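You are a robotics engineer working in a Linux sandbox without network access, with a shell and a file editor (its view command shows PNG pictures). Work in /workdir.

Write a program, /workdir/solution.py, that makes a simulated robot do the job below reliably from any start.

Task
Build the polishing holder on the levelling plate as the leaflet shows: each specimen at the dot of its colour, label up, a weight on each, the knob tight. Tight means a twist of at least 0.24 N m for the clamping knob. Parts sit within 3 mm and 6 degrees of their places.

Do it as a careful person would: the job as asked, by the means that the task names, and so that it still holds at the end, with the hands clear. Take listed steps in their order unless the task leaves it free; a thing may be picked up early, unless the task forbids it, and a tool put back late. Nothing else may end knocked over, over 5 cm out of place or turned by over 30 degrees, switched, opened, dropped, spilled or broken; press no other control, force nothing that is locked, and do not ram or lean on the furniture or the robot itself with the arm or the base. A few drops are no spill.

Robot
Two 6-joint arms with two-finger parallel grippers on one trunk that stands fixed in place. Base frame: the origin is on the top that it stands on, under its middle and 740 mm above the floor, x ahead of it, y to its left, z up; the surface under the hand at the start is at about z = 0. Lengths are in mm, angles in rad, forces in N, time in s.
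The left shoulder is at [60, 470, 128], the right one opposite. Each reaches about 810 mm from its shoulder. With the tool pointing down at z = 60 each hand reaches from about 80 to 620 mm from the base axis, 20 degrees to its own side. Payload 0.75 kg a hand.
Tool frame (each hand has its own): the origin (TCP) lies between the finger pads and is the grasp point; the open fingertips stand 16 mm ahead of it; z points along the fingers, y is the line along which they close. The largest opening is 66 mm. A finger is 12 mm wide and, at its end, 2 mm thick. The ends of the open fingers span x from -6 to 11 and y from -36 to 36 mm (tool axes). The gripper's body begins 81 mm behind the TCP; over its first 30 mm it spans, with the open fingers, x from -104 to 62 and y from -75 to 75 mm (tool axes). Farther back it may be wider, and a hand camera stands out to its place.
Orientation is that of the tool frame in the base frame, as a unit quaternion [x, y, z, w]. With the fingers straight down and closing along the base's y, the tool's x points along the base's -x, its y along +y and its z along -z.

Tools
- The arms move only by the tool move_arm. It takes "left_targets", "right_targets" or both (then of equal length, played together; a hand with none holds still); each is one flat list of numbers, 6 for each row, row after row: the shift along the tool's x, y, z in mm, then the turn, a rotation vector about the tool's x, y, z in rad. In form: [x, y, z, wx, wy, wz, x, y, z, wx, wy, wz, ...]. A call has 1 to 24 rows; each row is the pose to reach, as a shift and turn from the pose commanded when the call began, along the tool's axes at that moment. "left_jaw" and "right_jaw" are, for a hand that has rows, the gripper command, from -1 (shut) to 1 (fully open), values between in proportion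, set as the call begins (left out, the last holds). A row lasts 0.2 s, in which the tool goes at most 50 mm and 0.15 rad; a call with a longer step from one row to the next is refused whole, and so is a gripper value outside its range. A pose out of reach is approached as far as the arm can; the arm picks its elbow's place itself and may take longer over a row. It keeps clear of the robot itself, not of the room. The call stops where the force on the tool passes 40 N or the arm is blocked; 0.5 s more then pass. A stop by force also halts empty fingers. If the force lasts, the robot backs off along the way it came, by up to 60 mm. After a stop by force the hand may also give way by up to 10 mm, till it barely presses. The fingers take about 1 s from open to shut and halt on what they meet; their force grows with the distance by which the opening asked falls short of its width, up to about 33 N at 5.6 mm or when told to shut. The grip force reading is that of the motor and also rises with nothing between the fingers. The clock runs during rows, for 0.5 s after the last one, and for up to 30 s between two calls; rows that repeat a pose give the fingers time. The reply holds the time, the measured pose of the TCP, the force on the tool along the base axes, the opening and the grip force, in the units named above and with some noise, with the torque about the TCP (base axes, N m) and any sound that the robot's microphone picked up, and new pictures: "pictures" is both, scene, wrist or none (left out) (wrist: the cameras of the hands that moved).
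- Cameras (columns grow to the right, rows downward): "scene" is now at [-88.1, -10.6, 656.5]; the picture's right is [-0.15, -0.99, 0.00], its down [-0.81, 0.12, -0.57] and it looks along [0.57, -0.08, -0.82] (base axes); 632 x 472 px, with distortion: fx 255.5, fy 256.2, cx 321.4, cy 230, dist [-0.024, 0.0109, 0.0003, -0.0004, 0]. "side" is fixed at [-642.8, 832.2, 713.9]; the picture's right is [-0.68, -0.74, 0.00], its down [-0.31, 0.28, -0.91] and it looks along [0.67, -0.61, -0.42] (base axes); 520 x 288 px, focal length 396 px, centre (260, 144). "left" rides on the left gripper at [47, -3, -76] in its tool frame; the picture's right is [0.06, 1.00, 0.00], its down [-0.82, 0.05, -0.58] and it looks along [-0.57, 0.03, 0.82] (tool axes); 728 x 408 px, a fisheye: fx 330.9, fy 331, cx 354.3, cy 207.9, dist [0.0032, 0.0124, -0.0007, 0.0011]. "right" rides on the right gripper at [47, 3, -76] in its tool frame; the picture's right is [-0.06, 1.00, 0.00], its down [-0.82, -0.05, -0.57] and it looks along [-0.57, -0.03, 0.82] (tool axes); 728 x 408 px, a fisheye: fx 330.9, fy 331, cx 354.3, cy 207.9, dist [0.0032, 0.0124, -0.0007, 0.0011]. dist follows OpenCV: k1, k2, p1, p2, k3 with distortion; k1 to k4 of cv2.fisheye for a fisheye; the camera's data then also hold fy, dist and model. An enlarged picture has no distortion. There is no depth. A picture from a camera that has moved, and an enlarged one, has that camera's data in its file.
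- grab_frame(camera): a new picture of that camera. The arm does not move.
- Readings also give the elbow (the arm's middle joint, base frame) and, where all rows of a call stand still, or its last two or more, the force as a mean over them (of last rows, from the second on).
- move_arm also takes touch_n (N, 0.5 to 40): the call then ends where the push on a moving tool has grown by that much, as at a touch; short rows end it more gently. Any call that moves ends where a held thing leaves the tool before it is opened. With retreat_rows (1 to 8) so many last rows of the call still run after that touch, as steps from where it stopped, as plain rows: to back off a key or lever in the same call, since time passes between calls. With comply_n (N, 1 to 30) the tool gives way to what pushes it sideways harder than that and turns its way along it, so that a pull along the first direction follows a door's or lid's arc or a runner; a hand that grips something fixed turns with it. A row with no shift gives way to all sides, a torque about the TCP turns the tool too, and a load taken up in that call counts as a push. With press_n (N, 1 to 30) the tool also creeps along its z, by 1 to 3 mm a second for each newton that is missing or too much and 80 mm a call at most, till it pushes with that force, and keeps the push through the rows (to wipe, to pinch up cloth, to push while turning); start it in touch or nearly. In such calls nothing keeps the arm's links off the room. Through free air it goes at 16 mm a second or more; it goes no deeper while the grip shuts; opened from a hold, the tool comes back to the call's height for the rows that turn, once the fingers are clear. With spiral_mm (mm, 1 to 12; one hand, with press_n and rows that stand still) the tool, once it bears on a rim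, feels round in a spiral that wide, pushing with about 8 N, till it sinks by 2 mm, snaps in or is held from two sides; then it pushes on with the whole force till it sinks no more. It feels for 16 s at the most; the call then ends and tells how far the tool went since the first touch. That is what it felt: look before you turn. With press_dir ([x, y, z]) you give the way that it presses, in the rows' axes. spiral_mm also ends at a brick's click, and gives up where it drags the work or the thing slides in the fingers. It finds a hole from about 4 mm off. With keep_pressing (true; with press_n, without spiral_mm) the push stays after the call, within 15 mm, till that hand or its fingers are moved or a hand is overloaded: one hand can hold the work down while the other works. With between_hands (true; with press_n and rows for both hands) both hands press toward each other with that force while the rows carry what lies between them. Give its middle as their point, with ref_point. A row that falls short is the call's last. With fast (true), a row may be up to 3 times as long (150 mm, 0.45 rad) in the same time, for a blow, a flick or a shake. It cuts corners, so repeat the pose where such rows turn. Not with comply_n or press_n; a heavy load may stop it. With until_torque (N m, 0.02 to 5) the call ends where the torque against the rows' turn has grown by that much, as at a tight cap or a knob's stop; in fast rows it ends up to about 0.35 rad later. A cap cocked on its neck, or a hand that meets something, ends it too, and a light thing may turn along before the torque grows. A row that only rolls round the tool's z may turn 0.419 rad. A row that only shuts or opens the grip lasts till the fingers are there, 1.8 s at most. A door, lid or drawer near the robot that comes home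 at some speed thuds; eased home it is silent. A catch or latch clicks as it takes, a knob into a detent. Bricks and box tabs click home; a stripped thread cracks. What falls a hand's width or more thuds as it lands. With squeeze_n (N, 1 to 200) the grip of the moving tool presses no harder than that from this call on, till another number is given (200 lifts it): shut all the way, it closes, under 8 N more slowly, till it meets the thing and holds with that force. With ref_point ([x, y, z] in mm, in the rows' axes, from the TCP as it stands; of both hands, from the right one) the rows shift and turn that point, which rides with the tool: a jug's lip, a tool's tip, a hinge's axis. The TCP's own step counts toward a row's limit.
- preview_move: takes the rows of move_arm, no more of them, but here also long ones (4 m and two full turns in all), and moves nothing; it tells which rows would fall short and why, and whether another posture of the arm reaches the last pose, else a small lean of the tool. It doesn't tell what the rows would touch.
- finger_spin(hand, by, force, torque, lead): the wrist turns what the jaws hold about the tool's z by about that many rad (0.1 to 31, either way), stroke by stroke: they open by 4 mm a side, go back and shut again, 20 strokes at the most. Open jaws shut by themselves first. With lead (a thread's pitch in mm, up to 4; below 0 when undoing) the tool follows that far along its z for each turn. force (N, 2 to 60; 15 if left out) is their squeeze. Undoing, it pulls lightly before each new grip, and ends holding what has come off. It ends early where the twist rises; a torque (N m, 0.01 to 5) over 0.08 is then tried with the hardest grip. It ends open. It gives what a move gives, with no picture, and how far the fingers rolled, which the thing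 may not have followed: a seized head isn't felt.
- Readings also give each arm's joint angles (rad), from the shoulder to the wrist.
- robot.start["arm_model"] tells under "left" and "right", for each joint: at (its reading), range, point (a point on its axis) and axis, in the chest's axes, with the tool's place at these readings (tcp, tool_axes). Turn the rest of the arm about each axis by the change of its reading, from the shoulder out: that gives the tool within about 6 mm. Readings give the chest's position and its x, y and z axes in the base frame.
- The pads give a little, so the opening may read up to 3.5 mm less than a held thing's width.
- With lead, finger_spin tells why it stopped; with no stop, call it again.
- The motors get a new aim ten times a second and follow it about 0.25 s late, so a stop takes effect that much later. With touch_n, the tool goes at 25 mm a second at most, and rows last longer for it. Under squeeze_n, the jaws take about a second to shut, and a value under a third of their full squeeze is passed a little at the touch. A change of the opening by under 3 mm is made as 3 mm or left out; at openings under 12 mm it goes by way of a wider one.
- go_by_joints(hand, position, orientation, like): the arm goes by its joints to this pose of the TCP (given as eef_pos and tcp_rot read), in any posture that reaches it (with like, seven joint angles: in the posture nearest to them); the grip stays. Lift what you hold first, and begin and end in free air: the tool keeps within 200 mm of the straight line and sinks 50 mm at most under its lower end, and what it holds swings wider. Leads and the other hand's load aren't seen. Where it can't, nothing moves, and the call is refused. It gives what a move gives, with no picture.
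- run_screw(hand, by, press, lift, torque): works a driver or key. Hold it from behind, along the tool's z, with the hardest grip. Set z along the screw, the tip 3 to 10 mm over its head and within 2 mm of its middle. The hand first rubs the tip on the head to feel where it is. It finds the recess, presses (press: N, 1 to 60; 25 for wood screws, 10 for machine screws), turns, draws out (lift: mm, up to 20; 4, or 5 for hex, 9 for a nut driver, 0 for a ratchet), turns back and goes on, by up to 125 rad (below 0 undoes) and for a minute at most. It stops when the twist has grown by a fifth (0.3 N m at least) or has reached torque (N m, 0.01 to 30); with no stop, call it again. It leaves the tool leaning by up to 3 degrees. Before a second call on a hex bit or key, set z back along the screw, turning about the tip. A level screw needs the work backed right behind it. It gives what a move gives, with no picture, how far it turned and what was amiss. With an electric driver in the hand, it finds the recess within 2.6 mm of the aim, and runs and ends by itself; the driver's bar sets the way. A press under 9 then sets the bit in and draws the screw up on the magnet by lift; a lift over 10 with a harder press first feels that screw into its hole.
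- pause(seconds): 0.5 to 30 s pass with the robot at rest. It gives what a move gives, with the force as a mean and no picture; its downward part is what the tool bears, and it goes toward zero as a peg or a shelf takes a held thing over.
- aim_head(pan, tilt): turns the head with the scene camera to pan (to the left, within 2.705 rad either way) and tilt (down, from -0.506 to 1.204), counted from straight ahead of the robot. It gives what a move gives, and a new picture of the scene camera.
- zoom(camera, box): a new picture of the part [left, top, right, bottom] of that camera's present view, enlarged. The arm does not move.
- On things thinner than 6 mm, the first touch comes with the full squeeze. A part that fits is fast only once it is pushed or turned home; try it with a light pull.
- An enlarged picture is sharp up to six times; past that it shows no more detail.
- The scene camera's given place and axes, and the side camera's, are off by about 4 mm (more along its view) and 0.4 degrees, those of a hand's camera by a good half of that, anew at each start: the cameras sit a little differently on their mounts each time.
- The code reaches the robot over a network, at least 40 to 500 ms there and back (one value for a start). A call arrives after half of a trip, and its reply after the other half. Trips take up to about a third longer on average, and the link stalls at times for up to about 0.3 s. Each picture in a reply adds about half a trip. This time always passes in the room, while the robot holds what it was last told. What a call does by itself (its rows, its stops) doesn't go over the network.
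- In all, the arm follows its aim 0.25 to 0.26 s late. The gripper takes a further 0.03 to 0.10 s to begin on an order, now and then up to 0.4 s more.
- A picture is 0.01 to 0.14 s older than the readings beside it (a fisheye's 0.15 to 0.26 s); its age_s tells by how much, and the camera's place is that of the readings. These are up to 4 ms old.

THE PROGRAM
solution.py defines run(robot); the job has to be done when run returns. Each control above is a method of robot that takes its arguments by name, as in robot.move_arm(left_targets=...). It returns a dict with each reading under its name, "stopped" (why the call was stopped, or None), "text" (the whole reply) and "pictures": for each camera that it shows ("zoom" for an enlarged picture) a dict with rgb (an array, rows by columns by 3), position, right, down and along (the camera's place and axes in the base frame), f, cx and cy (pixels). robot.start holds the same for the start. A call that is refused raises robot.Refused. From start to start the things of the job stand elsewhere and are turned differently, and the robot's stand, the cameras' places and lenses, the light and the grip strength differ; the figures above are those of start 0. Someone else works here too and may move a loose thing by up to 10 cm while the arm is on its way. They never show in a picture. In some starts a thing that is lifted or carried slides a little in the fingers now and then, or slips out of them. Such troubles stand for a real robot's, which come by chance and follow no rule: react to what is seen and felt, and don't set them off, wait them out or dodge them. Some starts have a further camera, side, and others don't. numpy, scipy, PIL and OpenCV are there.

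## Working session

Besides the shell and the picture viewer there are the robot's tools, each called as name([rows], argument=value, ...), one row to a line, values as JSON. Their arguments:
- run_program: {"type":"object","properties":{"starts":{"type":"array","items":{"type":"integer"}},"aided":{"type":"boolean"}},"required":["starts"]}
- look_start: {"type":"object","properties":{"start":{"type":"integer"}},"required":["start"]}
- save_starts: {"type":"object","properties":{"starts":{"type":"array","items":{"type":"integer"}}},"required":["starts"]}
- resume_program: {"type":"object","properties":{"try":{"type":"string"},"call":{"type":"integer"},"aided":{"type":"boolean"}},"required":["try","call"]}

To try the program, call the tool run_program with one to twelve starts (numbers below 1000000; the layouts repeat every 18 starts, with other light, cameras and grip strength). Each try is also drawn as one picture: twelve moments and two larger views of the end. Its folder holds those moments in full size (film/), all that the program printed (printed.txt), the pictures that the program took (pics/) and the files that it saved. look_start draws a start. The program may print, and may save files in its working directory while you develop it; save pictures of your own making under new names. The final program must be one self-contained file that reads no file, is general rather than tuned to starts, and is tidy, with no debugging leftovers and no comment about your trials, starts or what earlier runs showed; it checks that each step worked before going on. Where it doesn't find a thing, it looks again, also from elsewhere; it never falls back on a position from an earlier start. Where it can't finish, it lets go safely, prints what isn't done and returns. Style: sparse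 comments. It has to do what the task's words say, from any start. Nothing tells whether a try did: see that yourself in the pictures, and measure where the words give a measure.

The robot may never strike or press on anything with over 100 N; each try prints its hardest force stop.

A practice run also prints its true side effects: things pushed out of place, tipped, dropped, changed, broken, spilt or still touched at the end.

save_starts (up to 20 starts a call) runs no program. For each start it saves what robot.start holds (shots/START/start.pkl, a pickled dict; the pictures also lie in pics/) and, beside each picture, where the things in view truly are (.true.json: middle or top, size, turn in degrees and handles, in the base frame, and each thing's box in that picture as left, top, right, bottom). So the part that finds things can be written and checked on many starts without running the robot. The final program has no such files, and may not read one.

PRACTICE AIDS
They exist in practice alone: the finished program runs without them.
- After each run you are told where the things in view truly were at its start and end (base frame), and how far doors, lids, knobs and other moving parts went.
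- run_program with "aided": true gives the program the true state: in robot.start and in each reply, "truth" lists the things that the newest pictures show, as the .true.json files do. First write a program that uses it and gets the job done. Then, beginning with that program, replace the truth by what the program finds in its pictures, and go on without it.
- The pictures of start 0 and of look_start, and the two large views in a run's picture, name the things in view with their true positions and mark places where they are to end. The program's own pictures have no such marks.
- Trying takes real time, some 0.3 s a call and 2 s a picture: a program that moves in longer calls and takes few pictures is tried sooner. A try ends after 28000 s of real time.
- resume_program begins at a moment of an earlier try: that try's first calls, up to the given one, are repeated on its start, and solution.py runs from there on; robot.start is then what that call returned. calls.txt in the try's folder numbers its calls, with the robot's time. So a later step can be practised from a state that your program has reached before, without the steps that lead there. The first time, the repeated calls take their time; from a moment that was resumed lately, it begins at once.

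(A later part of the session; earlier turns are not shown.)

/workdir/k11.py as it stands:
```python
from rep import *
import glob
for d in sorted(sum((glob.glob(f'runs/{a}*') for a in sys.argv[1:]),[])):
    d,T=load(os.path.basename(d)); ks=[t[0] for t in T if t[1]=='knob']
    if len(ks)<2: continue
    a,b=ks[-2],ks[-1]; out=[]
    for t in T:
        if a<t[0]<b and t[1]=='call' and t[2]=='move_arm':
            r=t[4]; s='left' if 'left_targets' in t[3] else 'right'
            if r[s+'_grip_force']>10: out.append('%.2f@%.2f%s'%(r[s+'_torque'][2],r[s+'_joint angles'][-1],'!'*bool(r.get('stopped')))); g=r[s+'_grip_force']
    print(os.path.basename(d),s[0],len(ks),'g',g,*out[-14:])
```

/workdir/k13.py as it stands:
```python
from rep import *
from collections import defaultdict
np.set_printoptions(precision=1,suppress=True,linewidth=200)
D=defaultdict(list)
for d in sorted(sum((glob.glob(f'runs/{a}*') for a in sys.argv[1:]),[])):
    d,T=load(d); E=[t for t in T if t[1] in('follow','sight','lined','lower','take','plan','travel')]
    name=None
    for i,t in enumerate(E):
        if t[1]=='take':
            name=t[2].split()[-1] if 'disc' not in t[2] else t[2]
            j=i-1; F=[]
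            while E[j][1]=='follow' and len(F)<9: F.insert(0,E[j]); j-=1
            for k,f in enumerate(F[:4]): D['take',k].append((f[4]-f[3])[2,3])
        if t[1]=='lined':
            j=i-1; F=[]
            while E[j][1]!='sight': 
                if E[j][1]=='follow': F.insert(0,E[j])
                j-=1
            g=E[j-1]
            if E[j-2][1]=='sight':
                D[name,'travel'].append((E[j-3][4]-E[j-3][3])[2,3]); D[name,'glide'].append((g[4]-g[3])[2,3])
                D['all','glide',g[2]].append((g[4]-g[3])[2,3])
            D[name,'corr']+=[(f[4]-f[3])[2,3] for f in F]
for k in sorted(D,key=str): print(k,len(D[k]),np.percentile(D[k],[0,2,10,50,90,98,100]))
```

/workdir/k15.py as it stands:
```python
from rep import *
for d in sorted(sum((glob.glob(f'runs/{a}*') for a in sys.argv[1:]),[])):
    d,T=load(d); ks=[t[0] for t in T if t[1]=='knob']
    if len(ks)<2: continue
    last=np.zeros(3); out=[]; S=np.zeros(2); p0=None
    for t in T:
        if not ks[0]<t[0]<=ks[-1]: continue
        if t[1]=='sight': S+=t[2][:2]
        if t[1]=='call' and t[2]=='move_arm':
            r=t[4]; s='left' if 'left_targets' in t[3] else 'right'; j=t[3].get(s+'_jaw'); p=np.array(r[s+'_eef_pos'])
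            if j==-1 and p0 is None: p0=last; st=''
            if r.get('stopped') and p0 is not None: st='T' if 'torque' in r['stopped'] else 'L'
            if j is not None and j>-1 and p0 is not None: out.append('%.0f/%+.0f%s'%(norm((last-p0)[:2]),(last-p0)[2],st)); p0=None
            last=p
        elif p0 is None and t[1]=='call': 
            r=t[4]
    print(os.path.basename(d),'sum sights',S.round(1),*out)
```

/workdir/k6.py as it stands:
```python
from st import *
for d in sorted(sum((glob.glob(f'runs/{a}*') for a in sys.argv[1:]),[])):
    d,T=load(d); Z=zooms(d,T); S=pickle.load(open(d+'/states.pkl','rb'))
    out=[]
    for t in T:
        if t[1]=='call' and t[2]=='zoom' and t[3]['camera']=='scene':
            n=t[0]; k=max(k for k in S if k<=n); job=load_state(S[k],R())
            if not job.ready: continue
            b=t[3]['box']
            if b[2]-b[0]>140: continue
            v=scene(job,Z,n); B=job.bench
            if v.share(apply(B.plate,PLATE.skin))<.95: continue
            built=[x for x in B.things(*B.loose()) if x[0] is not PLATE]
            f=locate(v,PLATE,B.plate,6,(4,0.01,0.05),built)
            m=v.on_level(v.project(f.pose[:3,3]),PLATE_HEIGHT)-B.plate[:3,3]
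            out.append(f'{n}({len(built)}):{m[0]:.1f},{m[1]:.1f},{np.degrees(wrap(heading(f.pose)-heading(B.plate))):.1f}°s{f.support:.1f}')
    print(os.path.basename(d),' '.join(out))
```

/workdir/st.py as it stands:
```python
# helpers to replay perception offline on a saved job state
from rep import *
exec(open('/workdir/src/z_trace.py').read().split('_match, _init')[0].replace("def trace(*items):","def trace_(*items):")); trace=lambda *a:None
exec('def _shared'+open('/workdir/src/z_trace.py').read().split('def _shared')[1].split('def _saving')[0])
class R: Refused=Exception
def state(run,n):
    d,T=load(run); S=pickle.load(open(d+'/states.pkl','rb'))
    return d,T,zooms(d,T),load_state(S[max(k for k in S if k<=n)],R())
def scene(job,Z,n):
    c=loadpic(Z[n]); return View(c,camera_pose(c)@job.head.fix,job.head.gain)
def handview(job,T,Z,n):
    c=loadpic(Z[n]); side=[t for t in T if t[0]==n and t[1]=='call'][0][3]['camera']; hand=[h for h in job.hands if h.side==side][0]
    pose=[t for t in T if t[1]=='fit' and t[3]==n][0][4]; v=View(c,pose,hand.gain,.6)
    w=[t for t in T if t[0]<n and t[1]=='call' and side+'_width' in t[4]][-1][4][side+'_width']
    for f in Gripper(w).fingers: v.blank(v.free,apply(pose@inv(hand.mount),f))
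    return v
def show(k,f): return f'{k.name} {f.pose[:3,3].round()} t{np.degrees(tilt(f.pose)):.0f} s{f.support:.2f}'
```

run_program(starts=[216,218,220,222,223,225,226,228,229,231,232,233])

```text
start 216: the program ran to its end; ended at 799 s after 480 calls; force stops 0; side effects: none; picture: runs/036_start216/film.png
truly, at the start (base frame, mm): specimen disc middle [253.0, 95.0, 20.0], turned -90.0 degrees; guide disc middle [476.0, 194.0, 19.0], turned -10.0 degrees; spacer ring middle [187.0, 243.0, 14.0], turned 102.0 degrees; green specimen middle [241.0, -344.0, 20.0], turned -94.0 degrees; load weight middle [320.0, -270.0, 32.0], turned -90.0 degrees; black specimen middle [66.0, -125.0, 12.0], turned -125.0 degrees; load weight middle [320.0, -340.0, 32.0], turned -90.0 degrees; yellow specimen middle [94.0, -267.0, 12.0], turned -125.0 degrees; load weight middle [309.0, -462.0, 31.0], turned -19.0 degrees; red specimen middle [229.0, -463.0, 20.0], turned 69.0 degrees; load weight middle [369.0, -245.0, 32.0], turned 12.0 degrees; blue specimen middle [175.0, -323.0, 20.0], turned -101.0 degrees; load weight middle [380.0, -340.0, 32.0], turned -90.0 degrees; white specimen middle [258.0, -270.0, 20.0], turned -90.0 degrees; load weight middle [348.0, -408.0, 31.0], turned -169.0 degrees; clamping knob middle [291.0, 262.0, 17.0], turned 83.0 degrees
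truly, at the end (base frame, mm): specimen disc middle [270.0, -110.0, 32.0], turned -90.0 degrees; guide disc middle [270.0, -110.0, 67.0], turned -30.0 degrees; spacer ring middle [270.0, -110.0, 50.0], turned -27.0 degrees; green specimen middle [270.0, -166.0, 32.0], turned -62.0 degrees; load weight middle [318.0, -82.0, 67.0], turned 0.0 degrees; black specimen middle [318.0, -138.0, 32.0], turned -104.0 degrees; load weight middle [318.0, -138.0, 67.0], turned -35.0 degrees; load weight middle [269.0, -166.0, 67.0], turned 43.0 degrees; red specimen middle [270.0, -53.0, 32.0], turned 26.0 degrees; load weight middle [221.0, -138.0, 67.0], turned 27.0 degrees; blue specimen middle [222.0, -81.0, 32.0], turned -114.0 degrees; load weight middle [221.0, -82.0, 67.0], turned -63.0 degrees; white specimen middle [222.0, -138.0, 32.0], turned -62.0 degrees; load weight middle [269.0, -54.0, 67.0], turned 165.0 degrees; clamping knob middle [270.0, -110.0, 87.0], turned -118.0 degrees; green kit board middle [325.0, -110.0, 17.0], turned -90.0 degrees
The holder is built.

start 218: the program ran to its end; ended at 896 s after 514 calls; force stops 0; side effects: none; picture: runs/036_start218/film.png
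truly, at the start (base frame, mm): specimen disc middle [210.0, 189.0, 20.0], turned -92.0 degrees; guide disc middle [435.0, 311.0, 19.0], turned -120.0 degrees; spacer ring middle [213.0, 349.0, 14.0], turned 31.0 degrees; green specimen middle [225.0, -238.0, 20.0], turned -168.0 degrees; load weight middle [320.0, -170.0, 32.0], turned -90.0 degrees; black specimen middle [118.0, -156.0, 12.0], turned 150.0 degrees; load weight middle [320.0, -240.0, 32.0], turned -90.0 degrees; yellow specimen middle [205.0, -383.0, 20.0], turned 104.0 degrees; load weight middle [320.0, -310.0, 32.0], turned -90.0 degrees; red specimen middle [295.0, -377.0, 20.0], turned -88.0 degrees; load weight middle [380.0, -170.0, 32.0], turned -90.0 degrees; blue specimen middle [88.0, -244.0, 12.0], turned 32.0 degrees; load weight middle [462.0, -264.0, 31.0], turned -57.0 degrees; white specimen middle [274.0, -161.0, 20.0], turned 75.0 degrees; load weight middle [360.0, -386.0, 31.0], turned -114.0 degrees; clamping knob middle [274.0, 380.0, 14.0], turned 136.0 degrees
truly, at the end (base frame, mm): specimen disc middle [270.0, -10.0, 32.0], turned -90.0 degrees; guide disc middle [270.0, -10.0, 67.0], turned -150.0 degrees; spacer ring middle [270.0, -11.0, 50.0], turned 3.0 degrees; green specimen middle [270.0, -67.0, 32.0], turned -154.0 degrees; load weight middle [318.0, 18.0, 67.0], turned 53.0 degrees; black specimen middle [319.0, -38.0, 32.0], turned 168.0 degrees; load weight middle [318.0, -38.0, 67.0], turned -52.0 degrees; yellow specimen middle [319.0, 18.0, 32.0], turned -123.0 degrees; load weight middle [270.0, -67.0, 67.0], turned -59.0 degrees; red specimen middle [270.0, 46.0, 32.0], turned 150.0 degrees; load weight middle [222.0, 17.0, 67.0], turned -80.0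 degrees; blue specimen middle [221.0, 18.0, 32.0], turned -18.0 degrees; load weight middle [270.0, 46.0, 67.0], turned 171.0 degrees; white specimen middle [222.0, -39.0, 32.0], turned 127.0 degrees; load weight middle [222.0, -38.0, 67.0], turned -52.0 degrees; clamping knob middle [270.0, -10.0, 87.0], turned -174.0 degrees
The holder is built.

start 220: the program ran to its end; ended at 807 s after 511 calls; force stops 0; side effects: none; picture: runs/036_start220/film.png
truly, at the start (base frame, mm): specimen disc middle [253.0, 195.0, 20.0], turned -90.0 degrees; guide disc middle [462.0, 330.0, 19.0], turned 167.0 degrees; spacer ring middle [268.0, 376.0, 12.0], turned 8.0 degrees; green specimen middle [246.0, -228.0, 20.0], turned -56.0 degrees; load weight middle [320.0, -170.0, 32.0], turned -90.0 degrees; black specimen middle [195.0, -170.0, 20.0], turned -90.0 degrees; load weight middle [320.0, -240.0, 32.0], turned -90.0 degrees; yellow specimen middle [200.0, -357.0, 20.0], turned -163.0 degrees; load weight middle [320.0, -310.0, 32.0], turned -90.0 degrees; red specimen middle [254.0, -384.0, 20.0], turned 94.0 degrees; load weight middle [460.0, -199.0, 31.0], turned -154.0 degrees; blue specimen middle [195.0, -267.0, 20.0], turned -91.0 degrees; load weight middle [452.0, -292.0, 31.0], turned 68.0 degrees; white specimen middle [263.0, -140.0, 20.0], turned 106.0 degrees; load weight middle [466.0, -347.0, 31.0], turned 130.0 degrees; clamping knob middle [285.0, 325.0, 17.0], turned -90.0 degrees
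truly, at the end (base frame, mm): specimen disc middle [270.0, -10.0, 32.0], turned -90.0 degrees; guide disc middle [270.0, -10.0, 67.0], turned 90.0 degrees; spacer ring middle [270.0, -10.0, 50.0], turned -54.0 degrees; green specimen middle [269.0, -67.0, 32.0], turned -47.0 degrees; load weight middle [271.0, 47.0, 67.0], turned 146.0 degrees; black specimen middle [318.0, -38.0, 32.0], turned -47.0 degrees; load weight middle [319.0, 19.0, 67.0], turned 67.0 degrees; yellow specimen middle [319.0, 17.0, 32.0], turned -40.0 degrees; load weight middle [222.0, 18.0, 67.0], turned -83.0 degrees; red specimen middle [270.0, 46.0, 32.0], turned -4.0 degrees; load weight middle [318.0, -39.0, 67.0], turned -117.0 degrees; blue specimen middle [221.0, 19.0, 32.0], turned -121.0 degrees; load weight middle [222.0, -37.0, 67.0], turned 114.0 degrees; white specimen middle [221.0, -38.0, 32.0], turned 127.0 degrees; load weight middle [270.0, -66.0, 67.0], turned 178.0 degrees; clamping knob middle [270.0, -10.0, 87.0], turned 2.0 degrees
The holder is built.

start 222: the program ran to its end; ended at 931 s after 533 calls; force stops 0; side effects: none; picture: runs/036_start222/film.png
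truly, at the start (base frame, mm): specimen disc middle [253.0, 195.0, 20.0], turned -90.0 degrees; guide disc middle [461.0, 348.0, 19.0], turned -49.0 degrees; spacer ring middle [52.0, 158.0, 6.0], turned -97.0 degrees; green specimen middle [226.0, -288.0, 20.0], turned -32.0 degrees; load weight middle [316.0, -134.0, 31.0], turned 65.0 degrees; black specimen middle [111.0, -38.0, 12.0], turned -43.0 degrees; load weight middle [320.0, -240.0, 32.0], turned -90.0 degrees; yellow specimen middle [178.0, -350.0, 20.0], turned -118.0 degrees; load weight middle [340.0, -371.0, 31.0], turned 98.0 degrees; red specimen middle [276.0, -360.0, 20.0], turned -56.0 degrees; load weight middle [458.0, -164.0, 31.0], turned -53.0 degrees; blue specimen middle [122.0, -286.0, 12.0], turned -102.0 degrees; load weight middle [437.0, -277.0, 31.0], turned -161.0 degrees; white specimen middle [266.0, -172.0, 20.0], turned 86.0 degrees; load weight middle [407.0, -342.0, 31.0], turned 70.0 degrees; clamping knob middle [244.0, 334.0, 17.0], turned 66.0 degrees
truly, at the end (base frame, mm): specimen disc middle [270.0, -11.0, 32.0], turned -90.0 degrees; guide disc middle [270.0, -10.0, 67.0], turned -90.0 degrees; spacer ring middle [270.0, -11.0, 50.0], turned -59.0 degrees; green specimen middle [269.0, -66.0, 32.0], turned -23.0 degrees; load weight middle [269.0, -67.0, 67.0], turned 71.0 degrees; black specimen middle [318.0, -39.0, 32.0], turned 38.0 degrees; load weight middle [221.0, 18.0, 67.0], turned -81.0 degrees; yellow specimen middle [319.0, 18.0, 32.0], turned -7.0 degrees; load weight middle [318.0, -39.0, 67.0], turned 151.0 degrees; red specimen middle [270.0, 46.0, 32.0], turned -172.0 degrees; load weight middle [270.0, 46.0, 67.0], turned 146.0 degrees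; blue specimen middle [221.0, 17.0, 32.0], turned -148.0 degrees; load weight middle [221.0, -38.0, 67.0], turned -119.0 degrees; white specimen middle [221.0, -39.0, 32.0], turned 110.0 degrees; load weight middle [319.0, 18.0, 67.0], turned -101.0 degrees; clamping knob middle [270.0, -10.0, 87.0], turned 42.0 degrees
Trouble: the right arm stopped: stopped in row 6 (right hand): the held thing left the tool; the commanded pose is now the measured one
Trouble: the right arm stopped: stopped in row 4 (right hand): the held thing left the tool; the commanded pose is now the measured one
The holder is built.

start 223: the program ran to its end; ended at 913 s after 476 calls; force stops 0; side effects: none; picture: runs/036_start223/film.png
truly, at the start (base frame, mm): specimen disc middle [212.0, 253.0, 20.0], turned 180.0 degrees; guide disc middle [471.0, 367.0, 19.0], turned 71.0 degrees; spacer ring middle [236.0, 427.0, 12.0], turned -98.0 degrees; green specimen middle [258.0, -190.0, 20.0], turned -90.0 degrees; load weight middle [320.0, -120.0, 32.0], turned -90.0 degrees; black specimen middle [188.0, -168.0, 20.0], turned 162.0 degrees; load weight middle [320.0, -190.0, 32.0], turned -90.0 degrees; yellow specimen middle [154.0, -305.0, 17.0], turned -52.0 degrees; load weight middle [331.0, -336.0, 31.0], turned -138.0 degrees; red specimen middle [216.0, -350.0, 17.0], turned -60.0 degrees; load weight middle [359.0, -86.0, 31.0], turned 92.0 degrees; blue specimen middle [46.0, -169.0, 12.0], turned -76.0 degrees; load weight middle [432.0, -228.0, 31.0], turned -9.0 degrees; white specimen middle [258.0, -120.0, 20.0], turned -90.0 degrees; load weight middle [427.0, -306.0, 31.0], turned 25.0 degrees; clamping knob middle [285.0, 375.0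, 17.0], turned -90.0 degrees
truly, at the end (base frame, mm): specimen disc middle [270.0, 40.0, 32.0], turned 150.0 degrees; guide disc middle [270.0, 40.0, 67.0], turned 30.0 degrees; spacer ring middle [271.0, 40.0, 50.0], turned -99.0 degrees; green specimen middle [270.0, -16.0, 32.0], turned -80.0 degrees; load weight middle [319.0, 68.0, 67.0], turned 109.0 degrees; black specimen middle [319.0, 12.0, 32.0], turned -160.0 degrees; load weight middle [271.0, 96.0, 67.0], turned 155.0 degrees; yellow specimen middle [319.0, 68.0, 32.0], turned 146.0 degrees; load weight middle [318.0, 12.0, 67.0], turned -97.0 degrees; red specimen middle [270.0, 97.0, 32.0], turned 117.0 degrees; load weight middle [222.0, 68.0, 67.0], turned 80.0 degrees; blue specimen middle [222.0, 69.0, 32.0], turned -100.0 degrees; load weight middle [223.0, 12.0, 67.0], turned 37.0 degrees; white specimen middle [221.0, 12.0, 32.0], turned -73.0 degrees; load weight middle [270.0, -17.0, 67.0], turned 59.0 degrees; clamping knob middle [270.0, 40.0, 87.0], turned 145.0 degrees
Trouble: the clamping knob has moved
The holder is built.

start 225: the program ran to its end; ended at 932 s after 500 calls; force stops 0; side effects: none; picture: runs/036_start225/film.png
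truly, at the start (base frame, mm): specimen disc middle [253.0, 195.0, 20.0], turned -90.0 degrees; guide disc middle [443.0, 351.0, 19.0], turned -158.0 degrees; spacer ring middle [218.0, 375.0, 12.0], turned 138.0 degrees; green specimen middle [258.0, -240.0, 20.0], turned -90.0 degrees; load weight middle [320.0, -170.0, 32.0], turned -90.0 degrees; black specimen middle [77.0, -169.0, 12.0], turned -50.0 degrees; load weight middle [320.0, -240.0, 32.0], turned -90.0 degrees; yellow specimen middle [19.0, -259.0, 12.0], turned -152.0 degrees; load weight middle [338.0, -375.0, 31.0], turned 27.0 degrees; red specimen middle [226.0, -396.0, 18.0], turned -146.0 degrees; load weight middle [380.0, -170.0, 32.0], turned -90.0 degrees; blue specimen middle [202.0, -286.0, 20.0], turned 82.0 degrees; load weight middle [380.0, -240.0, 32.0], turned -90.0 degrees; white specimen middle [273.0, -178.0, 20.0], turned 171.0 degrees; load weight middle [427.0, -342.0, 31.0], turned -51.0 degrees; clamping knob middle [285.0, 325.0, 17.0], turned -90.0 degrees
truly, at the end (base frame, mm): specimen disc middle [270.0, -10.0, 32.0], turned -90.0 degrees; guide disc middle [270.0, -10.0, 67.0], turned 150.0 degrees; spacer ring middle [271.0, -10.0, 50.0], turned 60.0 degrees; green specimen middle [270.0, -66.0, 32.0], turned -117.0 degrees; load weight middle [271.0, 46.0, 67.0], turned 43.0 degrees; black specimen middle [319.0, -38.0, 32.0], turned -37.0 degrees; load weight middle [222.0, 17.0, 67.0], turned -87.0 degrees; yellow specimen middle [319.0, 18.0, 32.0], turned -94.0 degrees; load weight middle [269.0, -67.0, 67.0], turned 73.0 degrees; red specimen middle [270.0, 46.0, 32.0], turned 88.0 degrees; load weight middle [319.0, 18.0, 67.0], turned 51.0 degrees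; blue specimen middle [221.0, 18.0, 32.0], turned 48.0 degrees; load weight middle [319.0, -38.0, 67.0], turned -55.0 degrees; white specimen middle [222.0, -38.0, 32.0], turned -152.0 degrees; load weight middle [221.0, -39.0, 67.0], turned 14.0 degrees; clamping knob middle [270.0, -10.0, 87.0], turned 174.0 degrees
Trouble: the fingers missed the green specimen
The holder is built.

start 226: the program ran to its end; ended at 999 s after 507 calls; force stops 0; side effects: none; picture: runs/036_start226/film.png
truly, at the start (base frame, mm): specimen disc middle [253.0, 95.0, 20.0], turned -90.0 degrees; guide disc middle [459.0, 187.0, 19.0], turned 94.0 degrees; spacer ring middle [335.0, 280.0, 11.0], turned -98.0 degrees; green specimen middle [258.0, -340.0, 20.0], turned -90.0 degrees; load weight middle [280.0, -293.0, 20.0], turned 143.0 degrees; black specimen middle [41.0, -133.0, 12.0], turned -146.0 degrees; load weight middle [320.0, -340.0, 32.0], turned -90.0 degrees; yellow specimen middle [13.0, -284.0, 12.0], turned 163.0 degrees; load weight middle [294.0, -393.0, 31.0], turned 48.0 degrees; red specimen middle [276.0, -463.0, 20.0], turned -55.0 degrees; load weight middle [408.0, -213.0, 31.0], turned 71.0 degrees; blue specimen middle [190.0, -290.0, 20.0], turned 98.0 degrees; load weight middle [380.0, -340.0, 32.0], turned -90.0 degrees; white specimen middle [252.0, -269.0, 20.0], turned -91.0 degrees; load weight middle [422.0, -405.0, 31.0], turned 109.0 degrees; clamping knob middle [261.0, 257.0, 17.0], turned -44.0 degrees
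truly, at the end (base frame, mm): specimen disc middle [270.0, -110.0, 32.0], turned -90.0 degrees; guide disc middle [270.0, -110.0, 67.0], turned 90.0 degrees; spacer ring middle [271.0, -111.0, 50.0], turned 125.0 degrees; green specimen middle [270.0, -166.0, 32.0], turned -66.0 degrees; load weight middle [270.0, -53.0, 67.0], turned 143.0 degrees; black specimen middle [319.0, -138.0, 32.0], turned -118.0 degrees; load weight middle [221.0, -81.0, 67.0], turned -81.0 degrees; yellow specimen middle [319.0, -82.0, 32.0], turned -148.0 degrees; load weight middle [319.0, -82.0, 67.0], turned 169.0 degrees; red specimen middle [271.0, -54.0, 32.0], turned -126.0 degrees; load weight middle [269.0, -166.0, 67.0], turned 92.0 degrees; blue specimen middle [222.0, -82.0, 32.0], turned 70.0 degrees; load weight middle [318.0, -139.0, 67.0], turned -30.0 degrees; white specimen middle [222.0, -139.0, 32.0], turned -78.0 degrees; load weight middle [221.0, -138.0, 67.0], turned 160.0 degrees; clamping knob middle [270.0, -110.0, 87.0], turned 69.0 degrees
Trouble: no way to take the load weight
The holder is built.

start 228: the program ran to its end; ended at 851 s after 487 calls; force stops 0; side effects: none; picture: runs/036_start228/film.png
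truly, at the start (base frame, mm): specimen disc middle [253.0, 195.0, 20.0], turned -90.0 degrees; guide disc middle [403.0, 288.0, 19.0], turned -90.0 degrees; spacer ring middle [6.0, 266.0, 6.0], turned -121.0 degrees; green specimen middle [219.0, -245.0, 20.0], turned 52.0 degrees; load weight middle [320.0, -170.0, 32.0], turned -90.0 degrees; black specimen middle [122.0, -115.0, 12.0], turned -69.0 degrees; load weight middle [320.0, -240.0, 32.0], turned -90.0 degrees; yellow specimen middle [47.0, -271.0, 12.0], turned -173.0 degrees; load weight middle [286.0, -356.0, 31.0], turned 168.0 degrees; red specimen middle [216.0, -336.0, 20.0], turned -72.0 degrees; load weight middle [498.0, -161.0, 12.0], turned -158.0 degrees; blue specimen middle [36.0, -81.0, 12.0], turned 100.0 degrees; load weight middle [380.0, -240.0, 32.0], turned -90.0 degrees; white specimen middle [202.0, -174.0, 20.0], turned 152.0 degrees; load weight middle [380.0, -310.0, 32.0], turned -90.0 degrees; clamping knob middle [283.0, 367.0, 17.0], turned -148.0 degrees
truly, at the end (base frame, mm): specimen disc middle [270.0, -11.0, 32.0], turned -90.0 degrees; guide disc middle [270.0, -11.0, 67.0], turned -150.0 degrees; spacer ring middle [270.0, -11.0, 50.0], turned -75.0 degrees; green specimen middle [270.0, -67.0, 32.0], turned 69.0 degrees; load weight middle [319.0, 18.0, 67.0], turned 55.0 degrees; black specimen middle [318.0, -39.0, 32.0], turned -51.0 degrees; load weight middle [222.0, 17.0, 67.0], turned -88.0 degrees; yellow specimen middle [319.0, 17.0, 32.0], turned -102.0 degrees; load weight middle [222.0, -38.0, 67.0], turned -143.0 degrees; red specimen middle [271.0, 46.0, 32.0], turned 160.0 degrees; load weight middle [271.0, 46.0, 67.0], turned 124.0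 degrees; blue specimen middle [221.0, 18.0, 32.0], turned 121.0 degrees; load weight middle [319.0, -39.0, 67.0], turned -54.0 degrees; white specimen middle [221.0, -39.0, 32.0], turned -179.0 degrees; load weight middle [270.0, -66.0, 67.0], turned -64.0 degrees; clamping knob middle [270.0, -10.0, 87.0], turned -179.0 degrees
Trouble: the fingers are held up by something
The holder is built.

start 229: the program ran to its end; ended at 862 s after 489 calls; force stops 0; side effects: none; picture: runs/036_start229/film.png
truly, at the start (base frame, mm): specimen disc middle [253.0, 195.0, 20.0], turned -90.0 degrees; guide disc middle [470.0, 328.0, 19.0], turned -82.0 degrees; spacer ring middle [94.0, 192.0, 6.0], turned -91.0 degrees; green specimen middle [258.0, -240.0, 20.0], turned -90.0 degrees; load weight middle [320.0, -170.0, 32.0], turned -90.0 degrees; black specimen middle [41.0, -115.0, 12.0], turned -70.0 degrees; load weight middle [320.0, -240.0, 32.0], turned -90.0 degrees; yellow specimen middle [236.0, -361.0, 20.0], turned 169.0 degrees; load weight middle [314.0, -352.0, 31.0], turned -178.0 degrees; red specimen middle [258.0, -310.0, 20.0], turned -90.0 degrees; load weight middle [371.0, -85.0, 31.0], turned 173.0 degrees; blue specimen middle [48.0, -309.0, 12.0], turned 94.0 degrees; load weight middle [380.0, -240.0, 32.0], turned -90.0 degrees; white specimen middle [258.0, -170.0, 20.0], turned -90.0 degrees; load weight middle [512.0, -314.0, 12.0], turned -46.0 degrees; clamping knob middle [325.0, 382.0, 13.0], turned -126.0 degrees
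truly, at the end (base frame, mm): specimen disc middle [270.0, -10.0, 32.0], turned -90.0 degrees; guide disc middle [270.0, -10.0, 67.0], turned -150.0 degrees; spacer ring middle [270.0, -10.0, 50.0], turned -44.0 degrees; green specimen middle [269.0, -67.0, 32.0], turned -69.0 degrees; load weight middle [319.0, 18.0, 67.0], turned 43.0 degrees; black specimen middle [318.0, -39.0, 32.0], turned -47.0 degrees; load weight middle [221.0, -38.0, 67.0], turned -80.0 degrees; yellow specimen middle [318.0, 17.0, 32.0], turned -66.0 degrees; load weight middle [221.0, 18.0, 67.0], turned -158.0 degrees; red specimen middle [270.0, 46.0, 32.0], turned 165.0 degrees; load weight middle [270.0, 46.0, 67.0], turned -35.0 degrees; blue specimen middle [221.0, 18.0, 32.0], turned 41.0 degrees; load weight middle [269.0, -67.0, 67.0], turned -57.0 degrees; white specimen middle [221.0, -38.0, 32.0], turned -70.0 degrees; load weight middle [318.0, -38.0, 67.0], turned -94.0 degrees; clamping knob middle [270.0, -10.0, 87.0], turned -26.0 degrees
The holder is built.

start 231: the program ran to its end; ended at 1023 s after 530 calls; force stops 0; side effects: none; picture: runs/036_start231/film.png
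truly, at the start (base frame, mm): specimen disc middle [253.0, 195.0, 20.0], turned -90.0 degrees; guide disc middle [461.0, 364.0, 19.0], turned -112.0 degrees; spacer ring middle [92.0, 147.0, 6.0], turned -21.0 degrees; green specimen middle [216.0, -241.0, 20.0], turned 54.0 degrees; load weight middle [344.0, -95.0, 33.0], turned 15.0 degrees; black specimen middle [66.0, -56.0, 12.0], turned 174.0 degrees; load weight middle [320.0, -240.0, 32.0], turned -90.0 degrees; yellow specimen middle [99.0, -291.0, 12.0], turned -73.0 degrees; load weight middle [320.0, -310.0, 32.0], turned -90.0 degrees; red specimen middle [189.0, -342.0, 20.0], turned 9.0 degrees; load weight middle [472.0, -137.0, 20.0], turned -23.0 degrees; blue specimen middle [55.0, -165.0, 12.0], turned -175.0 degrees; load weight middle [380.0, -240.0, 32.0], turned -90.0 degrees; white specimen middle [258.0, -170.0, 20.0], turned -90.0 degrees; load weight middle [380.0, -310.0, 32.0], turned -90.0 degrees; clamping knob middle [296.0, 349.0, 17.0], turned 67.0 degrees
truly, at the end (base frame, mm): specimen disc middle [270.0, -10.0, 32.0], turned -91.0 degrees; guide disc middle [270.0, -10.0, 67.0], turned -150.0 degrees; spacer ring middle [270.0, -9.0, 50.0], turned -4.0 degrees; green specimen middle [270.0, -66.0, 32.0], turned 65.0 degrees; load weight middle [319.0, -38.0, 67.0], turned -99.0 degrees; black specimen middle [318.0, -39.0, 32.0], turned -34.0 degrees; load weight middle [271.0, 46.0, 67.0], turned 143.0 degrees; yellow specimen middle [319.0, 18.0, 32.0], turned 0.0 degrees; load weight middle [270.0, -66.0, 67.0], turned -44.0 degrees; red specimen middle [270.0, 46.0, 32.0], turned -92.0 degrees; load weight middle [222.0, 19.0, 67.0], turned 160.0 degrees; blue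 specimen middle [221.0, 19.0, 32.0], turned 111.0 degrees; load weight middle [221.0, -38.0, 67.0], turned -51.0 degrees; white specimen middle [221.0, -38.0, 32.0], turned -64.0 degrees; load weight middle [319.0, 18.0, 67.0], turned 79.0 degrees; clamping knob middle [270.0, -10.0, 87.0], turned -42.0 degrees
Trouble: the right arm stopped: out of reach
The holder is built.

start 232: the program ran to its end; ended at 924 s after 503 calls; force stops 0; side effects: none; picture: runs/036_start232/film.png
truly, at the start (base frame, mm): specimen disc middle [163.0, 201.0, 20.0], turned 77.0 degrees; guide disc middle [389.0, 220.0, 19.0], turned -6.0 degrees; spacer ring middle [205.0, 374.0, 13.0], turned 175.0 degrees; green specimen middle [258.0, -240.0, 20.0], turned -90.0 degrees; load weight middle [320.0, -170.0, 32.0], turned -90.0 degrees; black specimen middle [168.0, -184.0, 20.0], turned 32.0 degrees; load weight middle [320.0, -240.0, 32.0], turned -90.0 degrees; yellow specimen middle [192.0, -354.0, 20.0], turned -177.0 degrees; load weight middle [289.0, -402.0, 23.0], turned -14.0 degrees; red specimen middle [258.0, -310.0, 20.0], turned -90.0 degrees; load weight middle [423.0, -225.0, 31.0], turned -168.0 degrees; blue specimen middle [202.0, -277.0, 20.0], turned -61.0 degrees; load weight middle [426.0, -285.0, 31.0], turned 82.0 degrees; white specimen middle [261.0, -144.0, 20.0], turned -60.0 degrees; load weight middle [355.0, -367.0, 31.0], turned 129.0 degrees; clamping knob middle [283.0, 350.0, 17.0], turned 2.0 degrees
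truly, at the end (base frame, mm): specimen disc middle [270.0, -10.0, 32.0], turned 90.0 degrees; guide disc middle [270.0, -10.0, 67.0], turned -30.0 degrees; spacer ring middle [270.0, -11.0, 50.0], turned 122.0 degrees; green specimen middle [270.0, -67.0, 32.0], turned -71.0 degrees; load weight middle [319.0, 18.0, 67.0], turned 65.0 degrees; black specimen middle [319.0, -39.0, 32.0], turned 67.0 degrees; load weight middle [221.0, 18.0, 67.0], turned -94.0 degrees; yellow specimen middle [319.0, 18.0, 32.0], turned -71.0 degrees; load weight middle [270.0, 46.0, 67.0], turned -105.0 degrees; red specimen middle [270.0, 45.0, 32.0], turned 132.0 degrees; load weight middle [269.0, -67.0, 67.0], turned -128.0 degrees; blue specimen middle [221.0, 18.0, 32.0], turned -90.0 degrees; load weight middle [221.0, -38.0, 67.0], turned 114.0 degrees; white specimen middle [221.0, -38.0, 32.0], turned -38.0 degrees; load weight middle [317.0, -39.0, 67.0], turned -175.0 degrees; clamping knob middle [270.0, -10.0, 87.0], turned -71.0 degrees
Trouble: the spacer ring has moved
The holder is built.

start 233: the program ran to its end; ended at 913 s after 500 calls; force stops 0; side effects: none; picture: runs/036_start233/film.png
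truly, at the start (base frame, mm): specimen disc middle [253.0, 195.0, 20.0], turned -90.0 degrees; guide disc middle [425.0, 343.0, 19.0], turned 174.0 degrees; spacer ring middle [72.0, 220.0, 6.0], turned 63.0 degrees; green specimen middle [218.0, -228.0, 20.0], turned -177.0 degrees; load weight middle [320.0, -170.0, 32.0], turned -90.0 degrees; black specimen middle [151.0, -140.0, 16.0], turned -114.0 degrees; load weight middle [320.0, -240.0, 32.0], turned -90.0 degrees; yellow specimen middle [195.0, -310.0, 20.0], turned -90.0 degrees; load weight middle [315.0, -365.0, 31.0], turned -17.0 degrees; red specimen middle [265.0, -338.0, 20.0], turned -115.0 degrees; load weight middle [415.0, -160.0, 31.0], turned -164.0 degrees; blue specimen middle [99.0, -228.0, 12.0], turned 108.0 degrees; load weight middle [380.0, -240.0, 32.0], turned -90.0 degrees; white specimen middle [271.0, -154.0, 20.0], turned 87.0 degrees; load weight middle [440.0, -289.0, 31.0], turned 121.0 degrees; clamping knob middle [227.0, 355.0, 17.0], turned 141.0 degrees
truly, at the end (base frame, mm): specimen disc middle [270.0, -10.0, 32.0], turned -90.0 degrees; guide disc middle [270.0, -10.0, 67.0], turned 150.0 degrees; spacer ring middle [270.0, -10.0, 50.0], turned 84.0 degrees; green specimen middle [270.0, -67.0, 32.0], turned -177.0 degrees; load weight middle [271.0, 47.0, 67.0], turned 149.0 degrees; black specimen middle [319.0, -38.0, 32.0], turned -175.0 degrees; load weight middle [222.0, 19.0, 67.0], turned -89.0 degrees; yellow specimen middle [319.0, 17.0, 32.0], turned 17.0 degrees; load weight middle [222.0, -38.0, 67.0], turned 39.0 degrees; red specimen middle [269.0, 46.0, 32.0], turned 141.0 degrees; load weight middle [319.0, 18.0, 67.0], turned -18.0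 degrees; blue specimen middle [222.0, 17.0, 32.0], turned 74.0 degrees; load weight middle [318.0, -38.0, 67.0], turned -55.0 degrees; white specimen middle [221.0, -39.0, 32.0], turned 146.0 degrees; load weight middle [270.0, -65.0, 67.0], turned 155.0 degrees; clamping knob middle [270.0, -10.0, 87.0], turned 106.0 degrees
The holder is built.
```

```bash
cd /workdir; cp -r src /tmp/src_036; export OMP_NUM_THREADS=1; python3 k6.py 036; python3 k11.py 036; python3 k13.py 036; python3 k15.py 036
```

```text
036_start216 64(1):0.0,-0.0,-0.0°s0.8 193(7):0.0,-0.0,-0.0°s0.8 217(8):0.0,-0.0,-0.0°s0.8 244(9):0.0,-0.0,-0.0°s0.7 480(16):-0.1,-0.1,-0.0°s0.7
036_start218 59(1):-0.0,0.1,0.0°s0.7 202(7):0.0,0.1,-0.0°s0.7 228(8):0.0,0.0,-0.0°s0.7 253(9):0.1,0.0,-0.0°s0.7 514(16):0.1,0.0,-0.1°s0.7
036_start220 65(1):0.0,0.0,0.0°s0.7 201(7):0.0,0.0,-0.0°s0.7 226(8):0.0,-0.0,-0.0°s0.7 248(9):0.1,-0.0,-0.0°s0.6 511(16):0.1,-0.0,-0.0°s0.6
036_start222 61(1):-0.1,0.2,0.0°s0.7 193(7):-0.1,0.1,0.0°s0.7 216(8):-0.1,0.1,0.0°s0.7 239(9):-0.1,0.1,0.0°s0.6 457(14):-0.1,-0.2,-0.1°s0.6 458(14):-0.1,-0.2,-0.1°s0.6 500(15):-0.1,-0.3,-0.1°s0.6 501(15):-0.1,-0.3,-0.1°s0.6 533(16):-0.1,-0.2,-0.1°s0.6
036_start223 65(1):0.0,0.0,0.0°s0.7 196(7):0.0,0.0,-0.0°s0.7 218(8):0.0,0.0,-0.0°s0.7 241(9):0.1,0.0,-0.0°s0.7 251(9):-0.0,-0.0,-0.1°s0.7 252(9):0.1,-0.0,-0.0°s0.7 476(16):0.2,0.1,-0.0°s0.7
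036_start225 62(1):-0.0,0.0,0.0°s0.7 73(1):-0.0,0.0,0.0°s0.7 74(1):-0.0,0.0,0.0°s0.7 212(7):0.0,0.0,-0.0°s0.7 234(8):0.0,0.0,-0.0°s0.7 262(9):0.0,0.0,-0.0°s0.6 500(16):-0.1,-0.2,-0.1°s0.6
036_start226 61(1):0.0,0.0,0.0°s0.7 194(7):0.0,0.0,-0.0°s0.7 218(8):0.0,0.0,-0.0°s0.7 241(9):0.0,0.0,-0.0°s0.6 363(10):-0.0,-0.1,-0.1°s0.6 364(10):0.0,-0.1,-0.1°s0.6 507(16):0.0,-0.1,-0.1°s0.6
036_start228 61(1):-0.2,0.2,0.0°s0.7 185(7):-0.2,0.2,-0.0°s0.7 210(8):-0.2,0.2,-0.0°s0.7 234(9):-0.2,0.2,0.0°s0.7 338(10):-0.0,-0.2,-0.0°s0.7 339(10):-0.2,-0.0,-0.0°s0.7 487(16):-0.2,-0.0,-0.0°s0.7
036_start229 60(1):-0.0,0.1,0.1°s0.6 185(7):-0.0,0.0,-0.0°s0.6 211(8):-0.0,0.0,-0.0°s0.6 235(9):0.0,0.0,-0.0°s0.6 489(16):-0.0,-0.2,-0.0°s0.6
036_start231 62(1):0.0,0.0,0.0°s0.8 198(7):0.0,-0.0,-0.0°s0.8 222(8):0.0,0.0,-0.0°s0.8 245(9):0.0,0.0,-0.0°s0.7 350(10):0.0,-0.0,-0.1°s0.7 530(16):0.1,-0.1,-0.1°s0.7
036_start232 66(1):-0.0,0.0,-0.0°s0.7 204(7):-0.0,0.0,-0.1°s0.7 212(7):-0.1,0.0,-0.0°s0.7 213(7):-0.0,-0.0,-0.1°s0.7 220(7):-0.0,0.0,-0.1°s0.7 241(8):0.0,-0.0,-0.1°s0.7 264(9):0.0,0.0,-0.1°s0.6 503(16):-0.0,-0.1,-0.1°s0.6
036_start233 59(1):0.0,0.1,0.0°s0.7 200(7):0.0,0.0,-0.0°s0.7 226(8):0.0,0.1,-0.0°s0.7 253(9):0.0,0.1,-0.0°s0.7 500(16):0.0,0.1,-0.0°s0.7
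036_start216 r 9 g 31.6 -0.16@-0.37! 0.20@-0.37 0.24@-0.34 0.05@-0.28 0.06@-0.24 0.16@-0.21 0.25@-0.18 0.28@-0.15 0.31@-0.12 0.38@-0.09 0.38@-0.07 0.38@-0.06 0.41@-0.04 0.46@-0.02
036_start218 r 9 g 32.6 0.04@-2.59 0.02@-0.21 -0.27@0.89! 0.06@0.89 0.30@0.90 0.36@0.93 0.37@0.94 0.37@0.96 0.43@0.98 0.45@1.00
036_start220 r 10 g 32.8 -0.02@-2.60 0.05@-0.20 -0.03@2.17! 0.21@2.18 0.25@2.21 0.29@2.25 0.31@2.28 0.33@2.30 0.38@2.33 0.37@2.35 0.41@2.37 0.45@2.39
036_start222 r 9 g 25.0 0.14@-0.53 0.12@-0.49 -0.01@-0.45 0.18@-0.42 0.20@-0.38 0.24@-0.34 0.29@-0.31 0.30@-0.28 0.38@-0.25 0.37@-0.23 0.40@-0.21 0.43@-0.19 0.44@-0.17 0.47@-0.15
036_start223 l 9 g 29.8 0.02@2.60 0.11@0.25 -0.29@-0.65! 0.04@-0.65 0.34@-0.66 0.34@-0.69 0.38@-0.71 0.34@-0.73 0.43@-0.75 0.44@-0.76
036_start225 r 9 g 20.8 0.08@-0.20 -0.18@0.50! 0.17@0.50 0.22@0.53 0.29@0.57 0.29@0.59 0.37@0.63 0.37@0.65 0.34@0.67 0.38@0.69 0.43@0.71 0.44@0.73 0.41@0.75 0.49@0.77
036_start226 r 10 g 33.0 -0.02@-2.59 -0.27@-1.61! 0.04@-1.62 0.33@-1.60 0.31@-1.57 0.26@-1.53 0.34@-1.50 0.38@-1.47 0.44@-1.46 0.41@-1.44 0.44@-1.41 0.48@-1.40
036_start228 r 9 g 32.8 -0.01@-2.59 -0.29@-0.75! 0.06@-0.75 0.38@-0.74 0.38@-0.72 0.38@-0.71 0.43@-0.69
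036_start229 r 9 g 26.0 -0.20@-0.52! 0.15@-0.52 0.19@-0.48 0.03@-0.43 0.14@-0.40 0.20@-0.37 0.21@-0.33 0.27@-0.30 0.33@-0.27 0.33@-0.25 0.40@-0.23 0.37@-0.21 0.41@-0.20 0.49@-0.18
036_start231 r 10 g 33.2 -0.01@-2.59 -0.44@-2.54! -0.05@-2.54 0.18@-2.54 0.55@-2.53
036_start232 r 9 g 33.0 0.01@-2.58 0.08@-0.20 -0.30@0.99! 0.03@0.99 0.30@0.99 0.35@1.02 0.39@1.04 0.40@1.06 0.40@1.08 0.48@1.10
036_start233 r 9 g 26.2 -0.02@-2.59 -0.19@-0.33! 0.15@-0.33 0.16@-0.29 0.21@-0.26 0.23@-0.23 0.32@-0.19 0.38@-0.16 0.33@-0.14 0.39@-0.12 0.39@-0.10 0.42@-0.08 0.45@-0.07
('all', 'glide', 'left') 50 [-6.7 -3.5 -2.1 -0.2  1.6  2.8  3.7]
('all', 'glide', 'right') 142 [-4.3 -2.8 -1.3  0.1  1.   1.9  2.6]
('guide disc', 'corr') 36 [-3.6 -3.6 -2.2 -0.2  0.7  1.4  2.2]
('guide disc', 'glide') 12 [-3.4 -3.3 -3.  -0.2  1.1  1.3  1.3]
('guide disc', 'travel') 12 [0.1 0.1 0.3 4.4 6.6 7.3 7.4]
('knob', 'corr') 30 [-3.2 -3.1 -1.9 -0.8  0.6  1.4  1.5]
('knob', 'glide') 12 [-6.7 -5.6 -1.6 -0.3  0.2  0.5  0.6]
('knob', 'travel') 12 [-4.  -3.8 -2.8 -0.7  0.5  1.   1.2]
('ring', 'corr') 31 [-3.  -2.2 -1.4 -0.3  0.6  2.1  2.7]
('ring', 'glide') 12 [-2.9 -2.8 -2.4 -0.8  0.8  1.4  1.6]
('ring', 'travel') 12 [-3.8 -3.4 -2.1 -1.4 -0.4 -0.3 -0.2]
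('specimen disc', 'corr') 32 [-2.1 -1.9 -0.9  0.   0.8  1.9  2.5]
('specimen disc', 'glide') 12 [0.1 0.3 1.  1.6 2.7 3.5 3.7]
('specimen disc', 'travel') 12 [-1.1 -0.8  0.4  4.3  9.3  9.8  9.9]
('specimen', 'corr') 221 [-4.  -2.5 -1.6 -0.2  1.1  2.3  4.4]
('specimen', 'glide') 72 [-4.3 -2.5 -1.3 -0.2  0.8  1.2  1.5]
('specimen', 'travel') 72 [-3.4 -2.9 -1.4 -0.2  1.3  4.   6.1]
('take', 0) 200 [-2.5 -1.8 -1.   0.1  0.9  1.4  2.2]
('take', 1) 200 [-2.7 -1.6 -0.8 -0.   0.8  1.4  2.6]
('take', 2) 53 [-2.4 -1.2 -0.6  0.1  1.3  2.8  3.1]
('take', 3) 11 [-2.1 -1.7 -0.2  0.4  1.6  2.3  2.5]
('weight', 'corr') 213 [-4.2 -2.8 -1.7 -0.   1.2  2.5  3.7]
('weight', 'glide') 72 [-4.1 -2.5 -1.3  0.3  1.2  2.1  2.6]
('weight', 'travel') 72 [-4.  -2.4 -1.3  0.1  1.9  5.   6.2]
036_start216 sum sights [0.2 0.1] 1/+0 1/-0 1/+0 1/-0 1/-0 1/+0 1/-1 1/-1T
036_start218 sum sights [-0.4  0.2] 1/+1 1/-0 0/+0 0/-0 1/+1 1/+0 1/+0 0/-0T
036_start220 sum sights [-0.2  0.3] 2/+0 1/-1 4/+0L 0/-0 0/+1 1/+0 1/+1 1/+1 1/-1T
036_start222 sum sights [-0.5 -0.1] 1/+0 1/-0 1/+0 0/+0 0/-0 1/+0 1/-1 1/-0T
036_start223 sum sights [0.  0.1] 0/+1 1/-0 1/-0 0/+1 0/-0 0/-0 1/+0 1/-0T
036_start225 sum sights [-0.5  0.8] 0/-1 1/+0 1/-0 1/+0 1/+0 1/+1 1/-1 0/-0T
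036_start226 sum sights [-0.3 -0.6] 1/+0 1/-1 1/+0 2/-0 1/-0 4/+1L 1/-1 1/-1 2/-0T
036_start228 sum sights [-0.2 -0.8] 2/+0 0/+1 2/+0 2/-0 0/-1 0/-1 0/-1 0/-0T
036_start229 sum sights [-0.1 -0.6] 0/+0 1/+0 1/+0 1/+0 1/+1 0/-0 1/-1 1/-0T
036_start231 sum sights [ 0.  -0.1] 0/+1 1/+0 1/+1 1/-0 1/+0 1/+0 1/-1 3/-1T 0/+0T
036_start232 sum sights [-0.4  0.4] 2/+1L 0/+3 1/+3 1/+1 2/+1 1/+0 1/-1 1/-0T
036_start233 sum sights [ 0.1 -0.2] 1/-0 2/-0 0/+0 1/-1 1/-1 1/-1 1/-1 0/-0T
```

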